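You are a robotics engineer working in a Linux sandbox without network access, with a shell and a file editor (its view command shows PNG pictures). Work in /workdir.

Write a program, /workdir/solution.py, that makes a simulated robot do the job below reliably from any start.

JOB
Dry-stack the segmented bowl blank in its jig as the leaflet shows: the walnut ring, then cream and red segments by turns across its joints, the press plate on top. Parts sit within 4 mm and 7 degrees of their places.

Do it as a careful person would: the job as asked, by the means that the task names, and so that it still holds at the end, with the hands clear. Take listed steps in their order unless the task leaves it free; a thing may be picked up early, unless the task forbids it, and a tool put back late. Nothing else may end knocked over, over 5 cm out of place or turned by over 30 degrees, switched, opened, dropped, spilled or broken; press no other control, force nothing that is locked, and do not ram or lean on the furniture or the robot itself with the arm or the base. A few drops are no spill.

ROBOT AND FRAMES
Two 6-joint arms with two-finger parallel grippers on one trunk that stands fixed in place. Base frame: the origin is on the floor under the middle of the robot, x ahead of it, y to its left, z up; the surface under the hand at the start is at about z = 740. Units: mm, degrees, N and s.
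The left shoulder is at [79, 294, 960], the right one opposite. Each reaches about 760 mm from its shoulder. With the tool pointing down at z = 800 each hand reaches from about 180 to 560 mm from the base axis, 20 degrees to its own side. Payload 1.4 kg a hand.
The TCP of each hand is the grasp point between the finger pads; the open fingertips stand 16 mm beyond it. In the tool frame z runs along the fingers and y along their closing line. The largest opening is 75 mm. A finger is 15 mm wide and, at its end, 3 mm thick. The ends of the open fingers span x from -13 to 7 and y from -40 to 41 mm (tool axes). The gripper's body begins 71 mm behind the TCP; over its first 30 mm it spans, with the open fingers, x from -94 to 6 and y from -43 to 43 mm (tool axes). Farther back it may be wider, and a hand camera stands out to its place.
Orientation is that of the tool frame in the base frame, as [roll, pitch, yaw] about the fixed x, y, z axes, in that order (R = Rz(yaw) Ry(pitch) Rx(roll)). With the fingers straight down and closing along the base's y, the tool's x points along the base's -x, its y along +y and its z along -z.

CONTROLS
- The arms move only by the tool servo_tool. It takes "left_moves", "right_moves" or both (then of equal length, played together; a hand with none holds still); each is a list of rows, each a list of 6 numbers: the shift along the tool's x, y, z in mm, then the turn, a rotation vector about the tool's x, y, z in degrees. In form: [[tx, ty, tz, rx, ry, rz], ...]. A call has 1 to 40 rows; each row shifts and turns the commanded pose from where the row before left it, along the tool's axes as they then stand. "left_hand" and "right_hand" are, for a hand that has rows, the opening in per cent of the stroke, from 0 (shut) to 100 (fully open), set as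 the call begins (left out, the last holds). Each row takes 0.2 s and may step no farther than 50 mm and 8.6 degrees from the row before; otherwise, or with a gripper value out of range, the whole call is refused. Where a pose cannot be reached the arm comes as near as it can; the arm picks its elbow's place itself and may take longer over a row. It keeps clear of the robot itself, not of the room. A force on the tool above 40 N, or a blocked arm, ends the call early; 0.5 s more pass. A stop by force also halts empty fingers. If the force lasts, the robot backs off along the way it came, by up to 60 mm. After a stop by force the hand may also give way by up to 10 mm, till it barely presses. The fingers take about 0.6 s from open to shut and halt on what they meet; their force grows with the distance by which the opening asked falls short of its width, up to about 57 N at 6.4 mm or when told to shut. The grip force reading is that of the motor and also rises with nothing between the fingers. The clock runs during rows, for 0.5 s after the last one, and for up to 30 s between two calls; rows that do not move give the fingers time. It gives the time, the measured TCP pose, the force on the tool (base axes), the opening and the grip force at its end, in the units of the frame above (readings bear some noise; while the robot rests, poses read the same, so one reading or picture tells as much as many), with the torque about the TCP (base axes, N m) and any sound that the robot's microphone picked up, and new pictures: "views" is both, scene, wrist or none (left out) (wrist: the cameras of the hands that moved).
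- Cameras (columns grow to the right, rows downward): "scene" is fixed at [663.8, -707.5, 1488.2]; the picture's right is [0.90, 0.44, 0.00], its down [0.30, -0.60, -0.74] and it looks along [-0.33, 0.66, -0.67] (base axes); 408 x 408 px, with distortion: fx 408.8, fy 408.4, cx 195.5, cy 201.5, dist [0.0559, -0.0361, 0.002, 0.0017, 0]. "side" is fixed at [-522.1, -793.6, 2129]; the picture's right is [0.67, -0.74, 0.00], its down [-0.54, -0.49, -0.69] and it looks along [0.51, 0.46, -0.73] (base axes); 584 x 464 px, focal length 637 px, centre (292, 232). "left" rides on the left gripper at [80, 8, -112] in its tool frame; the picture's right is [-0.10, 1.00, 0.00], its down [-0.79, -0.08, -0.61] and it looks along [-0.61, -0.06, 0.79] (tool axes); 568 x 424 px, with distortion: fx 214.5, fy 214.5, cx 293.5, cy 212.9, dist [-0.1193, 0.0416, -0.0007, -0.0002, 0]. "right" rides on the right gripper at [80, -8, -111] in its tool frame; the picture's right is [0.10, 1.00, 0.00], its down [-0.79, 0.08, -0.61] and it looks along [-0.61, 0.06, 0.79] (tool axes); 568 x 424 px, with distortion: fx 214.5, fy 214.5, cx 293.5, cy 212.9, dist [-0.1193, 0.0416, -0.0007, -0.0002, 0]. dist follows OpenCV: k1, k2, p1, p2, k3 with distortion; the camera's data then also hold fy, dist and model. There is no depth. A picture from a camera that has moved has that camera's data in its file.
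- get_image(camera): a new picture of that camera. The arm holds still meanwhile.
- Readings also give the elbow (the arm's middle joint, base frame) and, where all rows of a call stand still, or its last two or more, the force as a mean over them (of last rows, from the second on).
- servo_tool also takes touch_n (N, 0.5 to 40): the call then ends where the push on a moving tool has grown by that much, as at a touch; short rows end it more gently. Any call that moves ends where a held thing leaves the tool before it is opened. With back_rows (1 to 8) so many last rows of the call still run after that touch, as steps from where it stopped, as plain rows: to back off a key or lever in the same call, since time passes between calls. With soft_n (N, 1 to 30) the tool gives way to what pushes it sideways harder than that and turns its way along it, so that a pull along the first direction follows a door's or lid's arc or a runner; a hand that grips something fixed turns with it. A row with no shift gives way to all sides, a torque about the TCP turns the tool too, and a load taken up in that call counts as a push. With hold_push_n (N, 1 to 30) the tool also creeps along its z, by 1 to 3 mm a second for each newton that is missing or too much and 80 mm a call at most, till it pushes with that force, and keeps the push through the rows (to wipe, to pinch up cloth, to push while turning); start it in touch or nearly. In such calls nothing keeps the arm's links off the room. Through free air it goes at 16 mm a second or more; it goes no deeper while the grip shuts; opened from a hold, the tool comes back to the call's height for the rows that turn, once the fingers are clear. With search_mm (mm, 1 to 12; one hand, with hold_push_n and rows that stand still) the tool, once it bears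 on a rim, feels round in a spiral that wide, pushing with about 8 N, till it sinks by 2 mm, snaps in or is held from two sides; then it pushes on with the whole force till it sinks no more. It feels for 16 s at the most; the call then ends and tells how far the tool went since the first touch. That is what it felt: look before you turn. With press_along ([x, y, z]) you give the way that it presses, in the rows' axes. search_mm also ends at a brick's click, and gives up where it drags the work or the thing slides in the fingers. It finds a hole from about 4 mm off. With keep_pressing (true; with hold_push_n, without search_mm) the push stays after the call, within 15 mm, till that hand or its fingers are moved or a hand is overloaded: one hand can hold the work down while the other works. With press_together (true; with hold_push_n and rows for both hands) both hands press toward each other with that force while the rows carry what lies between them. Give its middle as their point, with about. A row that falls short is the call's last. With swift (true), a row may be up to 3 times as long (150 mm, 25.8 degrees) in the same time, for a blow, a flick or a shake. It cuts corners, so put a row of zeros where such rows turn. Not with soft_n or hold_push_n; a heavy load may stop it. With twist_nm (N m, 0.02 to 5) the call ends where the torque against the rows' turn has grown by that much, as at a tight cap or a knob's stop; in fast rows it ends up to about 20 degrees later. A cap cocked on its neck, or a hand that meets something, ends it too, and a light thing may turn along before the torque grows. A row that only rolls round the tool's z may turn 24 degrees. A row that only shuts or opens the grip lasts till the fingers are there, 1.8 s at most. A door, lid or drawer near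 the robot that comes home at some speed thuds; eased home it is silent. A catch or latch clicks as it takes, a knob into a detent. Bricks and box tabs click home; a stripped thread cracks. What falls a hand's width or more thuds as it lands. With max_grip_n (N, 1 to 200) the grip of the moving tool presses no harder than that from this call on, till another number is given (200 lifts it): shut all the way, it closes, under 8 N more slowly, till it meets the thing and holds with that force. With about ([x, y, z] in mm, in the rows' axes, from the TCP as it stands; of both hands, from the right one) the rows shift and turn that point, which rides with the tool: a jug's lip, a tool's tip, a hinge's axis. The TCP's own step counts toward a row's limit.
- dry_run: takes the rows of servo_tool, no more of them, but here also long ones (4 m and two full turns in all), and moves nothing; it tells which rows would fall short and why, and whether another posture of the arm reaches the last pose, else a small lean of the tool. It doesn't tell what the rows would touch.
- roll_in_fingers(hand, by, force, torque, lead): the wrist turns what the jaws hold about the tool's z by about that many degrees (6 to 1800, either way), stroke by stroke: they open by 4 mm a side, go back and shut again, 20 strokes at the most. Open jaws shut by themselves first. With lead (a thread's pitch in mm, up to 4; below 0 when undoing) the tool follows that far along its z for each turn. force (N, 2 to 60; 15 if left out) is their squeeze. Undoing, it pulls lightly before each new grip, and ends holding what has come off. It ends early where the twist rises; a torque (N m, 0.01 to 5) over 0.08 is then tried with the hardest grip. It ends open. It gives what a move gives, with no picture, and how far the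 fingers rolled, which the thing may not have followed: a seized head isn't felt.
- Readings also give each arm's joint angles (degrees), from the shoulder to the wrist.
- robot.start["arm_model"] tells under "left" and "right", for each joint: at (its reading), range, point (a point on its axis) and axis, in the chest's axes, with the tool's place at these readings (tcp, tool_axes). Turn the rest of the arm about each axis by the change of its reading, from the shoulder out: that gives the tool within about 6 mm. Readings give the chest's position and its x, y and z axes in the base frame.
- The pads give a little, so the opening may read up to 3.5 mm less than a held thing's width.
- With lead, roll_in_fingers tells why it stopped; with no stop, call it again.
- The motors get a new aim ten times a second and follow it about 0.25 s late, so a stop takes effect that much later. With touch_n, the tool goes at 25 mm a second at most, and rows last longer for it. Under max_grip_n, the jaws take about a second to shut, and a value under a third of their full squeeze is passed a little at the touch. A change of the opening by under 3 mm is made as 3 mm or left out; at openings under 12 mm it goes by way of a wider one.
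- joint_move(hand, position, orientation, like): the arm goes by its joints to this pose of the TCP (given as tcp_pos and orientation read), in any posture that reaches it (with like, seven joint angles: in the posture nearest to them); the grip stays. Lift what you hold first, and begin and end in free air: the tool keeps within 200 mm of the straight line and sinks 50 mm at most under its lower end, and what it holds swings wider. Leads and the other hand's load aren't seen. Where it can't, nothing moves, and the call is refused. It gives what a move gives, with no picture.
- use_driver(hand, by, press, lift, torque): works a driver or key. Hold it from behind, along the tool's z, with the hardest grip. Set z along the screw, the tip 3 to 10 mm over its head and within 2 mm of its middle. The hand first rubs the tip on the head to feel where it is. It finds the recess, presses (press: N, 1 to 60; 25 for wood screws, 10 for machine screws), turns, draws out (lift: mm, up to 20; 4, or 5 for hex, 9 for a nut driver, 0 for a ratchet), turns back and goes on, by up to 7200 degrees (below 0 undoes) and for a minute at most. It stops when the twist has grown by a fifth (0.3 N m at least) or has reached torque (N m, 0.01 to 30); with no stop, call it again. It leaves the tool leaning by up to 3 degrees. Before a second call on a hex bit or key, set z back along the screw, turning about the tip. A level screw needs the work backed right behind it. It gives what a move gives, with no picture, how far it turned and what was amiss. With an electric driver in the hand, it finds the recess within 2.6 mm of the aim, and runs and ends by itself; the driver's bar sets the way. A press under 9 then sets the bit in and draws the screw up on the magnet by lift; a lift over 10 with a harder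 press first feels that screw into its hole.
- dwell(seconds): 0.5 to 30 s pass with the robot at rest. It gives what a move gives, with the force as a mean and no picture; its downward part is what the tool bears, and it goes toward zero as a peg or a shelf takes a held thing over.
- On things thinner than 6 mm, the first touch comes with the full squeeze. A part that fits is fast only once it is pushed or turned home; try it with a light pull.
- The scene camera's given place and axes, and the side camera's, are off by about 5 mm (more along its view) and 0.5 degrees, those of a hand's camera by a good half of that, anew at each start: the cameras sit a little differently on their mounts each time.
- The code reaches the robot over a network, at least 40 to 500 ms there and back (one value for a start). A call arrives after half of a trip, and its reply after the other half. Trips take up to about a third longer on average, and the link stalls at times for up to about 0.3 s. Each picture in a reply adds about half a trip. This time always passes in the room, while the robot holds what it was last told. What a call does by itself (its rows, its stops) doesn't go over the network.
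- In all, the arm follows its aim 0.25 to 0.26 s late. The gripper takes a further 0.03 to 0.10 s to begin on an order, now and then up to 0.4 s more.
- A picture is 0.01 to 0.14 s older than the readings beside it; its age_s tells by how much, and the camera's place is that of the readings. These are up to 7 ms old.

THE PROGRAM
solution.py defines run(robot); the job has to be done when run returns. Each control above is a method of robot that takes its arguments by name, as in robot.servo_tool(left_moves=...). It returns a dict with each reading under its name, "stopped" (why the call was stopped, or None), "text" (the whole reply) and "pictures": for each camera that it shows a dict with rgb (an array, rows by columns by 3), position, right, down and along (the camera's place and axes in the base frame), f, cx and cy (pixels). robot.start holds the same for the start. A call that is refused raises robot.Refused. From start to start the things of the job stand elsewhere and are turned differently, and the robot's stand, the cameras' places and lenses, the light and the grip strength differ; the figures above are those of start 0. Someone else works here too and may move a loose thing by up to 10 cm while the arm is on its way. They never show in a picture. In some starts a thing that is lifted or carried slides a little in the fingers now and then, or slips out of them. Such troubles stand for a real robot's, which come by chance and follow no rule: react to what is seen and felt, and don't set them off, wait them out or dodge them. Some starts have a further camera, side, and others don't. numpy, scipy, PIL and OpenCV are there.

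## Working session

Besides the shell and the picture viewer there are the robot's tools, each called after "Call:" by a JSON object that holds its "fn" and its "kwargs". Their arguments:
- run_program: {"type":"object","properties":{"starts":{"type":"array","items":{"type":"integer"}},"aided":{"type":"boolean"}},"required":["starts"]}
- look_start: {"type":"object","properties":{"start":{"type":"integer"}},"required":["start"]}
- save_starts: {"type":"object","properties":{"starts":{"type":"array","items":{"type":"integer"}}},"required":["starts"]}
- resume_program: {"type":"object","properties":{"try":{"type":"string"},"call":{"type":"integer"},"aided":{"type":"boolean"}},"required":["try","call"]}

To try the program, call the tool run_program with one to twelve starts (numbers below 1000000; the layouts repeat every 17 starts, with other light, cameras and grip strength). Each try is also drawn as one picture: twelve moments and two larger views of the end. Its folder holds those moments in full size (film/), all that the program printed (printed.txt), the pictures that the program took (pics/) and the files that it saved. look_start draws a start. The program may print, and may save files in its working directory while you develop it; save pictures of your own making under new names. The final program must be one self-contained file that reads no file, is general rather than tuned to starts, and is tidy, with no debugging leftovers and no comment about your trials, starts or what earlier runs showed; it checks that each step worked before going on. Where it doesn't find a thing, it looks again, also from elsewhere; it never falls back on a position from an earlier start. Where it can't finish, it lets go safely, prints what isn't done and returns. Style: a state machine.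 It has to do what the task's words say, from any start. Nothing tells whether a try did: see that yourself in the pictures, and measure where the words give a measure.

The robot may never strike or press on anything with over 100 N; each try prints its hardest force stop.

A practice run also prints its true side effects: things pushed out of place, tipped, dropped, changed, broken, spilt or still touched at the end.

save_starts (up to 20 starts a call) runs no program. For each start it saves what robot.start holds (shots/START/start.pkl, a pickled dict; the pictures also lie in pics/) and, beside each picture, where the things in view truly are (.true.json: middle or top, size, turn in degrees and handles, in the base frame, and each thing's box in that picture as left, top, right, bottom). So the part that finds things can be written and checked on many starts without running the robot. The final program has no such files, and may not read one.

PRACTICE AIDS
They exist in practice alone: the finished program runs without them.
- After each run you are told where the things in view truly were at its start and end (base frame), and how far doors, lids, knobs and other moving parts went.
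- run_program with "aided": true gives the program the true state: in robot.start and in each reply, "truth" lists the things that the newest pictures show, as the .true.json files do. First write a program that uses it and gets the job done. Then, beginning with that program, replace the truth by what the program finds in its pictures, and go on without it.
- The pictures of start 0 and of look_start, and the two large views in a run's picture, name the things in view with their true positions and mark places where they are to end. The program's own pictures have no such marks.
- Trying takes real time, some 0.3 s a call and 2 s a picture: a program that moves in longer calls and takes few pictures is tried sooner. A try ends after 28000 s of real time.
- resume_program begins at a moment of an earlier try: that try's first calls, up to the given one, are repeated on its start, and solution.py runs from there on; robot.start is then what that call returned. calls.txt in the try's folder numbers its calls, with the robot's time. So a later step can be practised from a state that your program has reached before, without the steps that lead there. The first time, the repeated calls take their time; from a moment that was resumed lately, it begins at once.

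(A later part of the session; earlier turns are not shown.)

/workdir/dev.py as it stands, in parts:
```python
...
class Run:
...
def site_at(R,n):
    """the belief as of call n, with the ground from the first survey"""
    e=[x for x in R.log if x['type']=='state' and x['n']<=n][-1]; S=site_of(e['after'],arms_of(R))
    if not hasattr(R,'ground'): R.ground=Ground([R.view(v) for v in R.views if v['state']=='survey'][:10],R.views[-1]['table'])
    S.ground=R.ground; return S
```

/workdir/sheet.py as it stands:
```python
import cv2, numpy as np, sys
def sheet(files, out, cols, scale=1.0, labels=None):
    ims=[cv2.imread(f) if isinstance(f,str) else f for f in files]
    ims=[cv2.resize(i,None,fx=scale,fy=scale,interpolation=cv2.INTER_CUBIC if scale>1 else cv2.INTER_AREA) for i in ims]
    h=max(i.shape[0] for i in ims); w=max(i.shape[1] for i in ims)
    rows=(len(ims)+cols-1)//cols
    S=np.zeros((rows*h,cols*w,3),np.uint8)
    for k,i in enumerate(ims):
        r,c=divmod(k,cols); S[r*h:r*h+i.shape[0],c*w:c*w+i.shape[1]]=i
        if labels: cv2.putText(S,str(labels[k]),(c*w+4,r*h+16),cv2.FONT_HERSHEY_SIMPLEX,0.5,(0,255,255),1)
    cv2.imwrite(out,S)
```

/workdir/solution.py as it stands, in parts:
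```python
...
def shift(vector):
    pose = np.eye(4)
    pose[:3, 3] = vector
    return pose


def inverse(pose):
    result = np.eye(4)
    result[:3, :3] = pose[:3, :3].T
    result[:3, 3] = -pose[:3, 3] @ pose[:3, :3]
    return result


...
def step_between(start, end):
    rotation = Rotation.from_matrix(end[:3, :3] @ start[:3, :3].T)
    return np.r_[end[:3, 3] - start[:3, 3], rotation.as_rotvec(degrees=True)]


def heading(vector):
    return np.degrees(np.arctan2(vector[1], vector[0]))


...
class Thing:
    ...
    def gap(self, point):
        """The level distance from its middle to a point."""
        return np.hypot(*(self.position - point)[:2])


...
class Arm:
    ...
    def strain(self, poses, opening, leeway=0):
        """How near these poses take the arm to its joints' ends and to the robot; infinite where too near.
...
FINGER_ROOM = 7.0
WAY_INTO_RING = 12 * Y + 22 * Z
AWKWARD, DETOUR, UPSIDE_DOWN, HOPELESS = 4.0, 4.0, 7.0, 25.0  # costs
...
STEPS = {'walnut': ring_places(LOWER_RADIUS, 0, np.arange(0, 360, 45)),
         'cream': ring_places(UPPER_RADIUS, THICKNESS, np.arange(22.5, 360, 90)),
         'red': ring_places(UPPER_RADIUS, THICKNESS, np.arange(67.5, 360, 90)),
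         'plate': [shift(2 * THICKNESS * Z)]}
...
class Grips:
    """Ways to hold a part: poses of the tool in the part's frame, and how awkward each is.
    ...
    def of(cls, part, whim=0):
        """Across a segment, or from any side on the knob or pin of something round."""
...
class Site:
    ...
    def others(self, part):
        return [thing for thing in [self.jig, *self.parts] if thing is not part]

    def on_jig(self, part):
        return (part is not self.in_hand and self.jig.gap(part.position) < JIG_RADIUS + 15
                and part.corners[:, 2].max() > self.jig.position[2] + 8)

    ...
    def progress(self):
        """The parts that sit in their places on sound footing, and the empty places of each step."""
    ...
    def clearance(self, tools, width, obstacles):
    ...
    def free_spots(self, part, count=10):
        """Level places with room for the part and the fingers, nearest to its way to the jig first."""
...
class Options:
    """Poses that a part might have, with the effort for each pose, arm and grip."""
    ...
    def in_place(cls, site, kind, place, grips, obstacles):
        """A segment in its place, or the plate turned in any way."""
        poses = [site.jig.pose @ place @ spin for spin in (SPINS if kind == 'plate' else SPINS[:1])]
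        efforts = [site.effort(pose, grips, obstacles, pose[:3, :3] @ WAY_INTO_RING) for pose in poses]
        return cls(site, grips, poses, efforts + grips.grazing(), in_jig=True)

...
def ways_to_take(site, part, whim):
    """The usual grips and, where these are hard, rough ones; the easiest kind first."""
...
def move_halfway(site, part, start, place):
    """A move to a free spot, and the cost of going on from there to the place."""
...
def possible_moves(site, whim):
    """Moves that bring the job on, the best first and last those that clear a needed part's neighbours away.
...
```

View /workdir/m224b.png

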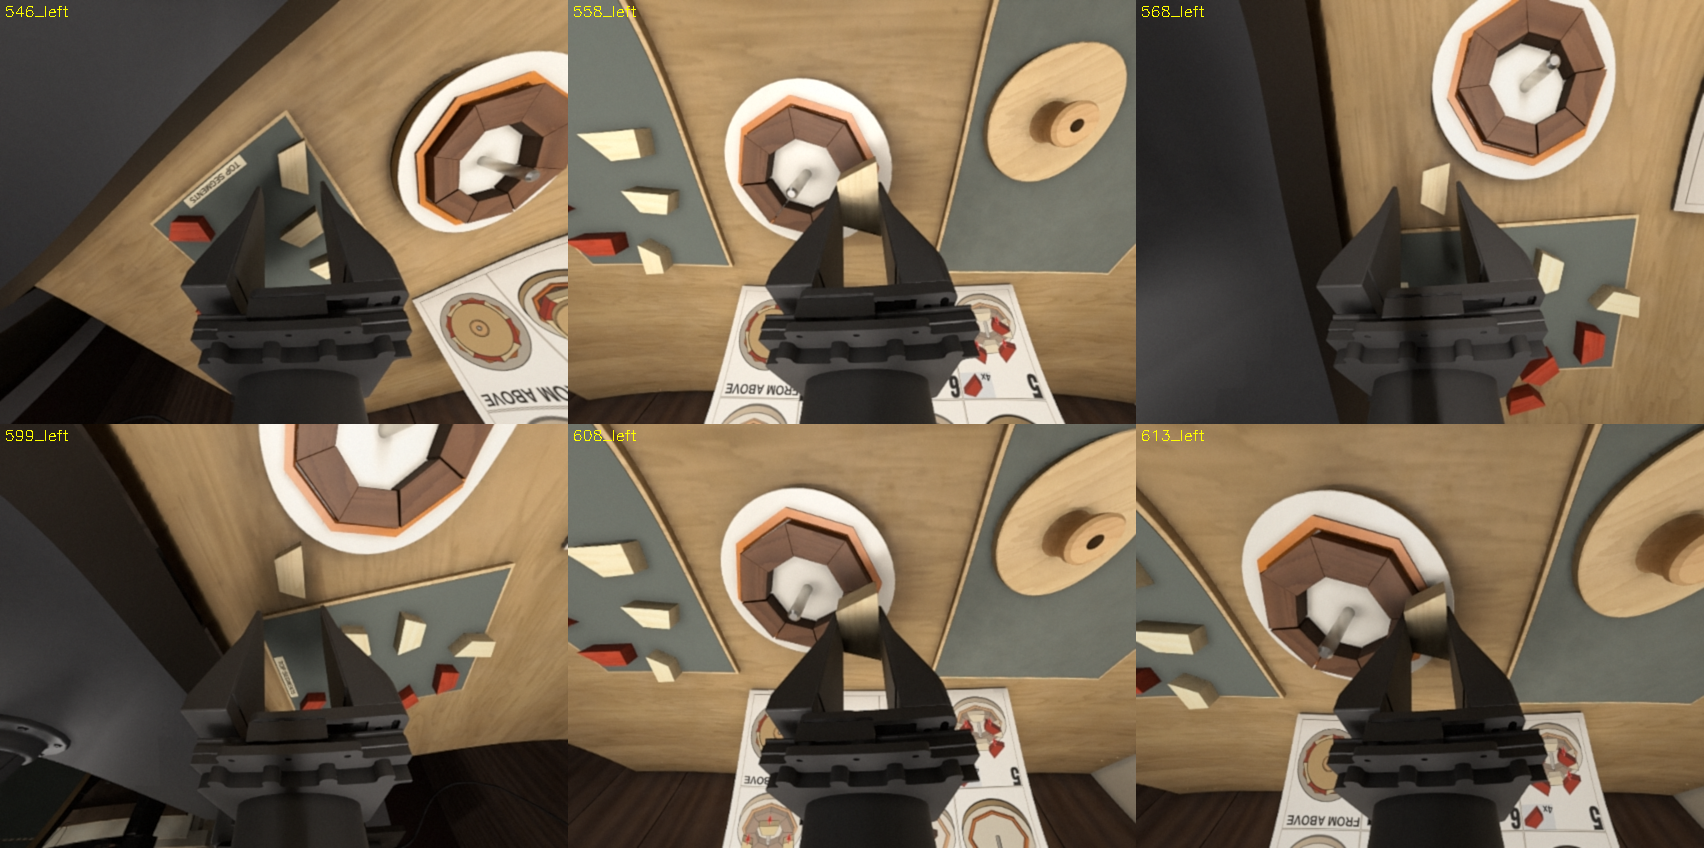

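```bash
cd /workdir && sed -n 60,120p dev.py; awk '/^class Grips/{p=1} /^class Options/{p=0} p' solution.py | head -150; grep -n "def effort" -A50 solution.py
```

```text
    def view(s,e):
        if isinstance(e,int): e=min(s.views,key=lambda v:abs(v['n']-e))
        return View(cv2.imdecode(e['jpg'],1),s.lens[e['arm']],e['tool'],e['mount'],e['opening'],e['table'])
    def entry(s,n): return min(s.views,key=lambda v:abs(v['n']-n))
    def after(s,e,kind):
        return next((x['after'] for x in s.log if x['type']==kind and x['n']==e['n']),None)
def tpose(t):
    if t['name']=='ring jig': return shift([*t['centre'][:2],765.5])@turn(t['yaw']*Z)
    return shift(t['centre'])@turn((t['yaw']+180)*Z)
def tnear(e,kind,pos):
    c=[t for t in e['truth'] or [] if KIND.get(t['name'])==kind]
    return min(c,key=lambda t:np.linalg.norm(t['centre']-pos)) if c else None
def site_of(b,arms=None):
    S=Site(arms); S.jig=Thing('jig',b['jig']); S.parts=[Thing(k,p) for k,p in b['parts']]; return S
class FakeRobot:
    def __init__(s,start): s.start=start
def arms_of(R):
    A=[Arm(FakeRobot(R.start),h) for h in('left','right')]
    for a in A: a.calibration=R.cal[a.name]; a.table=R.views[-1]['table']
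    return A
def site_at(R,n):
    """the belief as of call n, with the ground from the first survey"""
    e=[x for x in R.log if x['type']=='state' and x['n']<=n][-1]; S=site_of(e['after'],arms_of(R))
    if not hasattr(R,'ground'): R.ground=Ground([R.view(v) for v in R.views if v['state']=='survey'][:10],R.views[-1]['table'])
    S.ground=R.ground; return S
class Grips:
    """Ways to hold a part: poses of the tool in the part's frame, and how awkward each is.

    Only a square grip holds a part truly enough to put it in the jig.
    """

    def __init__(self, tools, costs, width, square=False):
        self.tools, self.costs, self.width, self.square = np.array(tools), np.array(costs), width, square

    @classmethod
    def of(cls, part, whim=0):
        """Across a segment, or from any side on the knob or pin of something round."""
        frame = upright_frame(part) if upright(part) else np.eye(4)
        top = frame @ shift((part.shape.corners @ frame[:3, 2]).max() * Z)
        if part.kind not in LENGTHS:
            depth = 20.0 if part.kind == 'plate' else 12.0
            return cls.across([top @ spin for spin in SPINS], WIDTHS[part.kind], {depth: 0}, [0], whim, True)
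        width = THICKNESS if upright(part) else WIDTHS[part.kind]
        return cls.across([top], width, SEGMENT_DEPTHS, SEGMENT_SLIDES, whim, not upright(part))

    @classmethod
    def rough(cls, part, whim):
        """For a segment that is hard to get at: on its outermost corners along one level line or another."""
        depths = {depth: cost + DETOUR for depth, cost in SEGMENT_DEPTHS.items()}
        for spin in SPINS:
            corners = carry(inverse(spin), part.corners - part.position)
            y = corners[:, 1]
            ends = corners[y < y.min() + 7], corners[y > y.max() - 7]
            top = [np.mean([end[:, 0].mean() for end in ends]), (y.min() + y.max()) / 2,
                   min(end[:, 2].max() for end in ends)]
            frame = inverse(part.pose) @ shift(part.position) @ spin @ shift(top)
            yield cls.across([frame], np.ptp(y), depths, SEGMENT_SLIDES[:3], whim)

    @classmethod
    def across(cls, frames, width, depths, slides, whim, square=False):
        """The fingers close along a frame's y, with their tips at various depths below its origin."""
        tools, costs = [], []
        for frame, side, lean, depth in itertools.product(frames, (0, 180), range(-30, 41, 10), depths):
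            tool = turn(side * Z) @ turn(-lean * Y) @ FINGERS_DOWN
            x, _, z = carry(tool, FINGERTIP).T
            touching = x[z < z.min() + min(depth, 12)]
            middle = (touching.min() + touching.max()) / 2
            tools += [frame @ shift([slide - middle, 0, -depth - z.min()]) @ tool for slide in slides]
            costs += [(lean / 18) ** 2 + depths[depth] + (slide / 6) ** 2 for slide in slides]
        return cls(tools, costs + min(whim, 4) * np.random.default_rng(whim).random(len(costs)), width, square)

    def grazing(self):
        """A cost for how far each grip lowers the camera, which then sees the jig poorly."""
        return (np.minimum(self.tools[:, 2, 0], 0) / 0.2) ** 2


class Site:
    """What is known of the table: the jig, the parts and the ground."""

    def __init__(self, arms):
        self.arms = arms
        self.jig = self.ground = self.in_hand = None
        self.parts = []

    def others(self, part):
        return [thing for thing in [self.jig, *self.parts] if thing is not part]

    def on_jig(self, part):
        return (part is not self.in_hand and self.jig.gap(part.position) < JIG_RADIUS + 15
                and part.corners[:, 2].max() > self.jig.position[2] + 8)

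    def astray(self, part):
        """Whether a part that is not seated has to be cleared away: the plate even if it only leans on the jig."""
        return self.on_jig(part) or part.kind == 'plate' and self.jig.gap(part.position) < JIG_RADIUS + PLATE_RADIUS

    def load(self):
        """What lies on the jig, in the jig's frame."""
        return [Thing(part.kind, inverse(self.jig.pose) @ part.pose) for part in self.parts if self.on_jig(part)]

    def find_loose(self, views):
        """The parts that the views show besides the known ones, no more of a kind than there are."""
        known, table, found = self.others(None), self.ground.table, []
        heights = table + np.array([17, 37, 56] if self.parts else [17, 37])
        for kind in filter(self.missing, STEPS):
            if kind == 'plate':
                seen = self.find_fallen_plate(views) or find_plates(views)
            else:
                seen = find_segments(views, kind, known, heights)
            found += seen[:self.missing(kind)]
        for part in found:
            level = self.levelled(part)
            part.pose = part.pose if level is None else level
        return found

    def find_fallen_plate(self, views):
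        """The missing plate if it lies on or against the stack, as a list of one or none."""
        if not (self.load() and self.missing('plate')):
            return []
        poses, guesses = self.jig.pose @ propped_poses(), []
        scores = sum(plate_scores(view, poses) for view in views)
        for pose in distinct(poses[np.argsort(-scores)[:400]], 3):
            showing = [view for view in views if Outline(view, SHAPES['plate'], pose, ()).count > 35]
            showing.sort(key=lambda view: np.linalg.norm(view.eye - pose[:3, 3]))
            if len(showing) > 1:
                guesses.append(self.measure_near(showing[:4], Thing('plate', pose), ()))
        return [best_of(guesses)] if any(guess.merit > FAIR for guess in guesses) else []

    def move_jig(self, pose):
        for part in [part for part in self.parts if self.on_jig(part)]:
            part.pose = pose @ inverse(self.jig.pose) @ part.pose
        self.jig = Thing('jig', pose)

    def track_jig(self, view):
        """The fit of the jig where it stood, or else round there. Under the upper ring its fence tells no yaw."""
        load, loose = self.load(), [part for part in self.parts if not self.on_jig(part)]
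        level = shift([*self.jig.position[:2], view.table + JIG_HEIGHT]) @ turn(heading(self.jig.pose[:3, 0]) * Z)
        yaw_doubt = 0.05 if any(part.position[2] > THICKNESS for part in load) else 1.0
        rough = locate(view, loaded_jig(load), level, spread(2.5, 2.5, 1.2, 0.4, 0.4, yaw_doubt), loose).pose
        fit = refine(view, self.jig.shape, rough, rough, spread(0.5, 0.5, 0.4, 0.15, 0.15, yaw_doubt / 2),
                     loose + [Thing(part.kind, rough @ part.pose) for part in load])
        if fit.support < 0.7:
            fit = find_jig(view, level, load)
        if fit:
            self.move_jig(fit.pose)
        return fit

    def align(self, views):
        """Follows a turn of the jig, and makes the views agree on where it stands."""
        turned = np.median([find_turn(view, self.load(), self.jig.pose) for view in views])
        if abs(turned) > 0.7:
            self.move_jig(self.jig.pose @ turn(turned * Z))
        for view, fit in [(view, self.track_jig(view)) for view in views]:
            if fit:
                view.correct(self.jig.pose @ inverse(fit.pose))

    def levelled(self, part):
        """The pose of a part that lies flat on the ground, the jig or the lower ring, at its true height; else None."""
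        if self.on_jig(part):
            floors = self.jig.position[2] + THICKNESS * np.arange(3)
        else:
            floors = [part.position[2] - self.ground.distance(part.position)]
        for height in floors - part.shape.corners[:, 2].min():
            if part.tilt < 6 and abs(part.position[2] - height) < (4.5 if self.on_jig(part) else 6.5):
                return shift([*part.position[:2], height]) @ turn(heading(part.pose[:3, 0]) * Z)
        return None

    def measure_near(self, views, part, others):
        """The best reading of a part about where it should be."""
        kind, level = part.kind, self.levelled(part)
        pose = part.pose if level is None else level
        stacked = level is not None and self.on_jig(part) and kind in LENGTHS
        if kind == 'plate':
            doubts = [spread(5, 5, 5, 5, 5, 0.1) if level is None else spread(4, 4, 2.5, 1, 1, 0.1)]
        elif stacked:
            doubts = [spread(off, off, 0.4, 0.4, 0.4, 1.6 * off) for off in (1.3, 4)]
1608:    def effort(self, pose, grips, obstacles, way_in=25 * Z, least_room=0.8, leeway=0):
1609-        """For each arm and grip, how hard it is to hold the part at this pose; infinite where it can't be."""
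1610-        tools, opening = pose @ grips.tools, grips.width + 2 * FINGER_ROOM
1611-        effort = np.max([[arm.strain(shift(way) @ tools, opening, leeway) for arm in self.arms]
1612-                         for way in (0 * Z, way_in)], axis=0)
1613-        reached = (effort < HOPELESS).any(0)
1614-        if reached.any():
1615-            near = [thing for thing in obstacles if thing.gap(pose[:3, 3]) < 150 + thing.shape.radius]
1616-            room = self.clearance(tools[reached], grips.width, near)
1617-            effort[:, reached] += np.where(room > least_room, 2 * ramp(room, 4, 0) ** 2, np.inf)
1618-        return np.where(effort < HOPELESS, effort, np.inf)
1619-
1620-    def top_side(self, part):
1621-        """A segment that has tumbled off a tray has its top away from it: 1 or -1 along its z, 0 if unknown."""
1622-        steps = np.outer(np.arange(15, 60, 5), part.pose[:3, 2] * (X + Y))
1623-        drop = np.sum(self.ground.distance(part.position + steps) - self.ground.distance(part.position - steps))
1624-        return np.sign(round(drop)) if upright(part) else 0
1625-
1626-    def free_spots(self, part, count=10):
1627-        """Level places with room for the part and the fingers, nearest to its way to the jig first."""
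1628-        need = 8 + part.shape.radius
1629-        free = self.ground.room > need
1630-        for thing in self.others(part):
1631-            free &= np.linalg.norm(GRID - thing.position[:2], axis=-1) > need + 4 + min(thing.shape.radius, JIG_RADIUS)
1632-        if part.kind == 'plate':  # segments that it has knocked down may lie unseen under it or round the jig
1633-            for thing, radius in ((part, 0), (self.jig, JIG_RADIUS)):
1634-                free &= np.linalg.norm(GRID - thing.position[:2], axis=-1) > radius + 2 * PLATE_RADIUS
1635-        places = GRID[free & (GRID[..., 0] > 245)]
1636-        reach = np.max([np.linalg.norm(places - arm_base(arm.side)[:2], axis=1) for arm in self.arms], axis=0)
1637-        detour = sum(np.linalg.norm(places - thing.position[:2], axis=1) for thing in (part, self.jig))
1638-        spots = []
1639-        for place in places[np.argsort(detour + 3 * np.maximum(reach, 440))]:
1640-            if all(np.hypot(*(place - spot[:2])) > 40 for spot in spots):
1641-                spots.append(np.r_[place, -self.ground.distance(np.r_[place, 0])])
1642-                if len(spots) == count:
1643-                    break
1644-        return spots
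1645-
1646-
1647-def set_down_poses(part, spot):
1648-    """Poses in which to let go of the part there; an upright one is tilted so far that it falls flat."""
1649-    turns = [turn(tilt * X) @ inverse(upright_frame(part)) for tilt in (55, -55)] if upright(part) else [np.eye(4)]
1650-    rise = [(3 if upright(part) else 0) - carry(pose, part.shape.corners)[:, 2].min() for pose in turns]
1651-    return [shift(spot + up * Z) @ turn(yaw * Z) @ pose for pose, up in zip(turns, rise) for yaw in range(0, 360, 30)]
1652-
1653-
1654-class Options:
1655-    """Poses that a part might have, with the effort for each pose, arm and grip."""
1656-
1657-    def __init__(self, site, grips, poses, efforts, in_jig=False):
1658-        self.site, self.grips, self.poses, self.efforts, self.in_jig = site, grips, poses, np.array(efforts), in_jig
```

```bash
cd /workdir && grep -n -B6 -A12 "no part that" runs/034_start5/printed.txt | cut -c1-200; cat hook.py | head -120
```

```text
12-[191 381s 49c] plan walnut [322.7 401.6 758.6] tilt 0 left cost 1.5 lean 0 -> jig [32.5 32.5  9. ]
13-[226 440s 51c] inspect miss [-0.9  0.   0.  -1. ]
14-[226 440s 51c] plan walnut [328.3 533.  758.6] tilt 0 left cost 1.5 lean 0 -> jig [45.9  0.   9. ]
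15-[259 498s 53c] inspect miss [0.5 1.8 0.1 0.4]
16-[259 498s 53c] plan walnut [517.1 294.2 758.6] tilt 0 left cost 2.1 lean 0 -> jig [ 32.5 -32.5   9. ]
17-[292 555s 55c] inspect miss [-0.8 -0.5  0.1  0.2]
18:plan: no part that is needed next can be taken to its place
19-[293 558s 55c] recover 
20-[300 573s 58c] verify walnut worst [1.6 0.3 0.3 0.9]
21-[325 628s 84c] survey [('walnut', 8), ('cream', 4), ('red', 4), ('plate', 1)] merit 0.80
22-[325 628s 85c] plan walnut [401.3 491.6 758.6] tilt 0 left cost 1.6 lean 0 -> jig [  0.  -45.9   9. ]
23-[359 710s 86c] inspect miss [-0.3 -0.5 -0.2  0.3]
24-[366 729s 90c] verify cream worst [1.6 0.3 0.4 0.9]
25-[366 729s 90c] plan cream [407.5 -90.  758.6] tilt 0 right cost 1.2 lean 10 -> jig [-49.4 -20.5  27. ]
26-[397 786s 92c] inspect miss [-1.3 -1.1  0.3 -1. ]
27-[397 786s 92c] plan cream [343.4 -90.5 758.6] tilt 0 left cost 1.8 lean 10 -> jig [ 20.5 -49.4  27. ]
28-[436 854s 94c] inspect miss [0.1 0.  3.4 1. ]
29-[443 874s 98c] verify cream worst [1.8 0.3 0.4 2. ]
30-[443 874s 102c] plan cream [471.3 -89.1 758.6] tilt 0 right cost 1.5 lean 0 -> spot [370.   10.  749.6]


# ======================= development only
import pickle, time as _time
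np.set_printoptions(precision=1, suppress=True, linewidth=200)
LOG = []
KIND = {'walnut segment': 'walnut', 'maple segment': 'cream', 'padauk segment': 'red', 'ring jig': 'jig'}
class Recorder:
    def __init__(s, robot):
        s.robot, s.start, s.Refused, s.n, s.truth, s.t, s.state = robot, robot.start, robot.Refused, 0, None, 0, ''
    def __getattr__(s, name):
        def call(**kw):
            s.n += 1
            r = getattr(s.robot, name)(**kw)
            s.t = r.get('time_s', s.t)
            if name == 'get_image':
                s.truth = r.get('truth'); s.rgb = r['pictures'][kw['camera']]['rgb']
            else:
                LOG.append(dict(type='call', n=s.n, name=name, state=s.state, kw=kw, r={k: v for k, v in r.items() if k not in ('pictures', 'truth')}))
            return r
        return call
def _truth_of(rec, kind, pos):
    c = [t for t in rec.truth or [] if KIND.get(t['name']) == kind]
    return min(c, key=lambda t: np.linalg.norm(t['centre'] - pos)) if c else None
def _belief(job):
    return dict(jig=job.site.jig and job.site.jig.pose.copy(), parts=[(p.kind, p.pose.copy()) for p in job.site.parts], hold=job.hold,
                part=job.site.parts.index(job.move.part) if job.move and job.move.part in job.site.parts else None,
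                goal=job.move and job.move.goal(), first=job.first_hold)
def _worst(job):
    S = job.site; out = []
    for p in S.parts:
        if S.on_jig(p):
            m = min((step_between(pl, inverse(S.jig.pose) @ p.pose) for pl in STEPS[p.kind]), key=lambda m: np.linalg.norm(m[:3]))
            out.append([np.hypot(*m[:2]), abs(m[2]), np.hypot(*m[3:5]), abs(m[5]) * (p.kind != 'plate')])
    return np.max(out, 0) if out else None
def run(robot):
    rec = Recorder(robot); job = Job(rec)
    look = Arm.look
    def logged_look(arm):
        v = look(arm)
        LOG.append(dict(type='view', n=rec.n, state=rec.state, arm=arm.name, q=arm.q, opening=arm.opening, truth=rec.truth, tool=v.tool, mount=arm.calibration.mount,
                        table=arm.table, jpg=cv2.imencode('.png', rec.rgb)[1], before=_belief(job)))
        return v
    Arm.look = logged_look
    def wrap(name):
        f = getattr(job, name)
        def state():
            rec.state = name; m0 = job.move
            try: return f()
            except FAILED_RECKONINGS:
                import traceback; print('RECKONING', traceback.format_exc()); raise
            finally:
                LOG.append(dict(type='state', name=name, n=rec.n, t=rec.t, after=_belief(job)))
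                m = job.move; s = ''
                if name == 'plan' and m and m is not m0:
                    s = f"{m.part.kind} {m.part.position} tilt {m.part.tilt:.0f} {m.arm.name} cost {m.cost:.1f} lean {angle_between(m.grip[:3,2],-Z):.0f} -> {'jig' if m.in_jig else 'spot'} {m.end[:3,3]}"
                if name == 'survey': s = f"{[(k, sum(p.kind == k for p in job.site.parts)) for k in STEPS]} merit {min([p.merit for p in job.site.parts] or [0]):.2f}"
                if name == 'verify': s = f"{job.step} worst {_worst(job)}"
                if name == 'inspect' and m.in_jig: s = f"miss {step_between(np.eye(4), inverse(job.site.jig.pose @ m.end) @ m.part.pose)[[0,1,2,5]]}"
                if name in ('draw_jig', 'push_jig'): s = f'{m.origin[:2,3]} -> {m.end[:2,3]} at {job.site.jig.position}'
                if s or name not in ('approach', 'grip', 'carry', 'release', 'fit_segment', 'plan', 'inspect'): print(f'[{rec.n} {rec.t:.0f}s {_time.process_time():.0f}c] {name} {s}', flush=True)
        state.__name__ = name
        setattr(job, name, state)
    for name in ('calibrate survey plan approach grip carry fit_segment fit_plate set_aside release inspect recover draw_jig push_jig verify finish').split():
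        if hasattr(job, name): wrap(name)
    for name in ('take_aim', 'track_jig', 'look_at_jig', 'touch_down', 'look_for'):
        def wrap2(name, f):
            def g(*a):
                try: return f(*a)
                finally:
                    LOG.append(dict(type=name, n=rec.n, after=_belief(job)))
                    if name == 'look_for': print(f'   [{rec.n}] look_for {a[0].kind} {a[0].position} {a[0] in job.site.parts}', flush=True)
            setattr(job, name, g)
        wrap2(name, getattr(job, name))
    gauge = Site.gauge
    def logged_gauge(site, views, part):
        p = part.pose; gauge(site, views, part)
        if part.pose is not p: print(f'   [{rec.n}] gauged {part.kind} {(inverse(site.jig.pose) @ p)[:3, 3]} by {(inverse(p) @ part.pose)[1, 3]:.1f}', flush=True)
    Site.gauge = logged_gauge
    if DEV_DROPS < 0:
        rng = np.random.default_rng(int(abs(np.sum(robot.start['pictures']['left']['rgb'][::7, ::7].astype(int)))))
        gaps = [rng.uniform(130, 260), rng.uniform(0, 125)][DEV_DROPS:] if DEV_DROPS > -3 else [[rng.uniform(50, 140), rng.uniform(5, 40)][k] for k in rng.permutation(2)]
        print('plate drops due', gaps)
        follow = Arm.follow
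        def dropping_follow(arm, poses):
            if gaps and job.hold is not None and job.move.part.kind == 'plate' and rec.state == 'carry' and job.move.in_jig:
                near = [k for k, p in enumerate(poses) if job.site.jig.gap((p @ job.hold)[:3, 3]) < gaps[0] + 4]
                if near and (p0 := poses[near[0]] @ job.hold)[2, 3] > 820:
                    gaps.pop(0)
                    follow(arm, poses[:near[0] + 1]); arm.spread_fingers(arm.opening + 6, rows=2); arm.spread_fingers(0, rows=3)
                    print(f'   [{rec.n}] DROPPED plate at {(arm.pose @ job.hold)[:3, 3]} jig {job.site.jig.position} gap {job.site.jig.gap((arm.pose @ job.hold)[:3, 3]):.0f}', flush=True)
                    raise Mishap('test drop')
            follow(arm, poses)
        Arm.follow = dropping_follow
    if DEV_DROPS > 0:
        rng = np.random.default_rng(int(abs(np.sum(robot.start['pictures']['left']['rgb'][::7, ::7].astype(int)))))
        due = dict(zip(rng.choice(np.arange(1, 24), DEV_DROPS, replace=False).tolist(), rng.uniform(0, 1.35, DEV_DROPS)))
        print('drops due', due)
        follow = Arm.follow
        def dropping_follow(arm, poses):
            share = due.get(job.moves)
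            if share is not None and job.hold is not None and (rec.state == 'carry' and len(poses) > 9 if share < 1.2 else rec.state.startswith('fit')):
                del due[job.moves]; k = max(1, min(len(poses), int(share * len(poses))))
                follow(arm, poses[:k]); arm.spread_fingers(arm.opening + 6, rows=2); arm.spread_fingers(0, rows=3)
                print(f'   [{rec.n}] DROPPED {job.move.part.kind} at {(arm.pose @ job.hold)[:3, 3]} jig {job.site.jig.position}', flush=True)
                raise Mishap('test drop')
            follow(arm, poses)
        Arm.follow = dropping_follow
    job.MOST_MOVES = DEV_MOVES or job.MOST_MOVES; job.MOST_MISHAPS = DEV_MISHAPS or job.MOST_MISHAPS
    try: job.run()
    except Exception:
        import traceback; print(traceback.format_exc())
    finally:
        pickle.dump(dict(log=LOG, cal={a.name: (a.calibration.values, a.calibration.given_mount) for a in job.arms},
                         start={k: v for k, v in robot.start.items()}), open('log.pkl', 'wb'))
        print(' ' * 3000)
```

```bash
cd /workdir && cat > lastgap.py <<'EOF'
from dev import *
def gapinfo(S):
    seated,empty=S.progress(); kind,places=next(iter(empty.items()))
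    part=[p for p in S.parts if p not in seated and p.kind==kind][0]
    G=Grips.of(part); obs=S.others(None)
    out=[]
    for pl in places:
        pose=S.jig.pose@pl; tools=pose@G.tools
        near=[t for t in obs if t.gap(pose[:3,3])<150+t.shape.radius]
        room=S.clearance(tools,G.width,near)
        st=np.max([[a.strain(shift(w)@tools,G.width+2*FINGER_ROOM,0) for a in S.arms] for w in (0*Z,pose[:3,:3]@WAY_INTO_RING)],0)
        ok=(st<HOPELESS).any(0)
        who=[(t.kind, round(float(S.clearance(tools[ok][[room[ok].argmax()]],G.width,[t])[0]),1)) for t in near] if ok.any() else None
        out.append((kind,pl[:2,3].round(),'best room',room[ok].max().round(2) if ok.any() else None,'n reach',(st<HOPELESS).sum(1),'n ok',((st<HOPELESS)&(room>.8)).sum(1),who))
    return out
if __name__=='__main__':
    R=Run('034_start5')
    for n in (292,300,325):
        S=site_at(R,n); print(n,gapinfo(S))
        for p in S.parts:
            if S.on_jig(p):
                m=min((step_between(np.eye(4),inverse(S.jig.pose@pl)@p.pose) for pl in STEPS[p.kind]),key=lambda m:np.linalg.norm(m[:3])); print('   ',(inverse(S.jig.pose)@p.pose)[:2,3].round(),m)
        print([ (m.part.kind,m.cost,m.in_jig) for m in possible_moves(S,0)])
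EOF
python lastgap.py; grep -n "def clearance" -A24 solution.py
```

```text
292 [('walnut', array([ -0., -46.]), 'best room', np.float64(5.2), 'n reach', array([89, 57]), 'n ok', array([31, 24]), [('jig', 5.5), ('walnut', 36.2), ('walnut', 5.7), ('walnut', 5.2), ('walnut', 36.2), ('walnut', 36.2), ('walnut', 36.2), ('walnut', 36.2), ('cream', 36.2), ('cream', 36.2)])]
    [-1. 46.] [-1.18  0.56 -0.18 -0.11 -0.31 -0.03]
    [-33. -33.] [-0.07  0.36 -0.26 -0.3   0.3   0.08]
    [ 33. -32.] [-0.76 -0.54  0.15  0.3   0.12  0.19]
    [31. 33.] [-1.02 -0.34  0.08  0.1  -0.3  -0.29]
    [-33.  33.] [-0.44  0.85 -0.25 -0.3  -0.13  0.39]
    [-47.   1.] [ 0.89  1.02 -0.28 -0.04  0.12  0.31]
    [48.  0.] [-0.23  2.05  0.27  0.3  -0.13 -0.09]
[('walnut', np.float64(inf), True)]
300 [('walnut', array([ -0., -46.]), 'best room', np.float64(5.43), 'n reach', array([90, 57]), 'n ok', array([31, 24]), [('jig', 5.5), ('walnut', 36.2), ('walnut', 5.7), ('walnut', 5.4), ('walnut', 36.2), ('walnut', 36.2), ('walnut', 36.2), ('walnut', 36.2), ('cream', 36.2), ('cream', 36.2)])]
    [-1. 47.] [-1.18  1.11  0.13  0.13  0.15  0.24]
    [-33. -33.] [ 0.24  0.61  0.02  0.11 -0.18  0.15]
    [ 33. -32.] [-0.69 -0.04 -0.17 -0.08  0.13 -0.05]
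    [32. 33.] [-1.2  -0.1   0.02 -0.07  0.21 -0.95]
    [-33.  33.] [-0.44  0.65  0.09  0.21  0.03 -0.14]
    [-46.   1.] [ 0.89  0.09  0.1   0.16 -0.11 -0.3 ]
    [47. -1.] [ 0.51  0.72 -0.26 -0.22  0.14 -0.29]
[('walnut', np.float64(inf), True)]
325 [('walnut', array([ -0., -46.]), 'best room', np.float64(5.43), 'n reach', array([90, 57]), 'n ok', array([31, 24]), [('jig', 5.5), ('walnut', 35.2), ('walnut', 5.7), ('walnut', 5.4), ('walnut', 35.2), ('walnut', 35.2), ('walnut', 35.2), ('walnut', 35.2), ('cream', 35.2), ('cream', 35.2)])]
    [-1. 47.] [-1.18  1.11  0.13  0.13  0.15  0.24]
    [-33. -33.] [ 0.24  0.61  0.02  0.11 -0.18  0.15]
    [ 33. -32.] [-0.69 -0.04 -0.17 -0.08  0.13 -0.05]
    [32. 33.] [-1.2  -0.1   0.02 -0.07  0.21 -0.95]
    [-33.  33.] [-0.44  0.65  0.09  0.21  0.03 -0.14]
    [-46.   1.] [ 0.89  0.09  0.1   0.16 -0.11 -0.3 ]
    [47. -1.] [ 0.51  0.72 -0.26 -0.22  0.14 -0.29]
[('walnut', np.float64(1.5671032872866975), True)]
1598:    def clearance(self, tools, width, obstacles):
1599-        points = carry(tools, hand_points(width))
1600-        room = self.ground.distance(points)
1601-        for thing in obstacles:
1602-            low, high = thing.corners.min(0) - 6, thing.corners.max(0) + 6
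1603-            near = np.all((points > low) & (points < high), -1)
1604-            if near.any():
1605-                room[near] = np.minimum(room[near], thing.distance(points[near]))
1606-        return room.min(1)
1607-
1608-    def effort(self, pose, grips, obstacles, way_in=25 * Z, least_room=0.8, leeway=0):
1609-        """For each arm and grip, how hard it is to hold the part at this pose; infinite where it can't be."""
1610-        tools, opening = pose @ grips.tools, grips.width + 2 * FINGER_ROOM
1611-        effort = np.max([[arm.strain(shift(way) @ tools, opening, leeway) for arm in self.arms]
1612-                         for way in (0 * Z, way_in)], axis=0)
1613-        reached = (effort < HOPELESS).any(0)
1614-        if reached.any():
1615-            near = [thing for thing in obstacles if thing.gap(pose[:3, 3]) < 150 + thing.shape.radius]
1616-            room = self.clearance(tools[reached], grips.width, near)
1617-            effort[:, reached] += np.where(room > least_room, 2 * ramp(room, 4, 0) ** 2, np.inf)
1618-        return np.where(effort < HOPELESS, effort, np.inf)
1619-
1620-    def top_side(self, part):
1621-        """A segment that has tumbled off a tray has its top away from it: 1 or -1 along its z, 0 if unknown."""
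1622-        steps = np.outer(np.arange(15, 60, 5), part.pose[:3, 2] * (X + Y))
```

```bash
cd /workdir && cat > lastgap2.py <<'EOF'
from dev import *
R=Run('034_start5')
for n in (292,325):
    S=site_at(R,n); seated,empty=S.progress(); kind,places=next(iter(empty.items()))
    part=[p for p in S.parts if p not in seated and p.kind==kind][0]
    print(n,part.position,heading(part.pose[:3,0]),part.tilt,[(p.kind,round(p.gap(part.position))) for p in S.parts if p is not part and p.gap(part.position)<120])
    W=ways_to_take(S,part,0); print([(w.grips.square,w.least,np.isfinite(w.efforts[0]).sum(1)) for w in W])
    st=W[0]; end=Options.in_place(S,kind,places[0],st.grips,S.others(None))
    print('end',end.least,np.isfinite(end.efforts[0]).sum(1),'both',(np.isfinite(end.efforts[0])&np.isfinite(st.efforts[0])).sum(1))
    relay,onward=move_halfway(S,part,st,end); print('relay',relay.cost,onward,relay.choice,relay.end[:3,3])
    print(S.free_spots(part))
EOF
python lastgap2.py; grep -n "^HOPELESS\|^AWKWARD\|^DETOUR\|AWKWARD, \|DETOUR =" solution.py
```

```text
292 [401.95 493.94 749.17] 133.06456773256153 1.4980555705630467 [('plate', 108)]
[(True, np.float64(inf), array([0, 0]))]
end 1.48978339714698 [31 24] both [0 0]
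relay inf 1.5555999649464611 7 [316.    58.   749.61]
[array([316.  ,  58.  , 740.61]), array([280.  ,  82.  , 740.61]), array([346.  ,  28.  , 740.61]), array([280.  ,  40.  , 740.61]), array([304.  , 115.  , 740.61]), array([310.  ,  10.  , 740.61]), array([268.  , 133.  , 740.61]), array([271.  ,   1.  , 740.61]), array([301.  , 157.  , 740.61]), array([268.  , 181.  , 740.61])]
325 [401.26 491.55 758.61] 133.4187493898492 0.00011459665254114654 [('plate', 107)]
[(True, np.float64(0.11143782580737413), array([183,   0]))]
end 1.4664214149962576 [31 24] both [31  0]
relay 1.7278156884228209 1.5210722292466916 8 [316.    58.   749.61]
[array([316.  ,  58.  , 740.61]), array([280.  ,  82.  , 740.61]), array([346.  ,  28.  , 740.61]), array([382.  ,   7.  , 740.61]), array([280.  ,  40.  , 740.61]), array([304.  , 115.  , 740.61]), array([310.  ,  10.  , 740.61]), array([268.  , 133.  , 740.61]), array([271.  ,   1.  , 740.61]), array([301.  , 157.  , 740.61])]
1277:AWKWARD, DETOUR, UPSIDE_DOWN, HOPELESS = 4.0, 4.0, 7.0, 25.0  # costs
```

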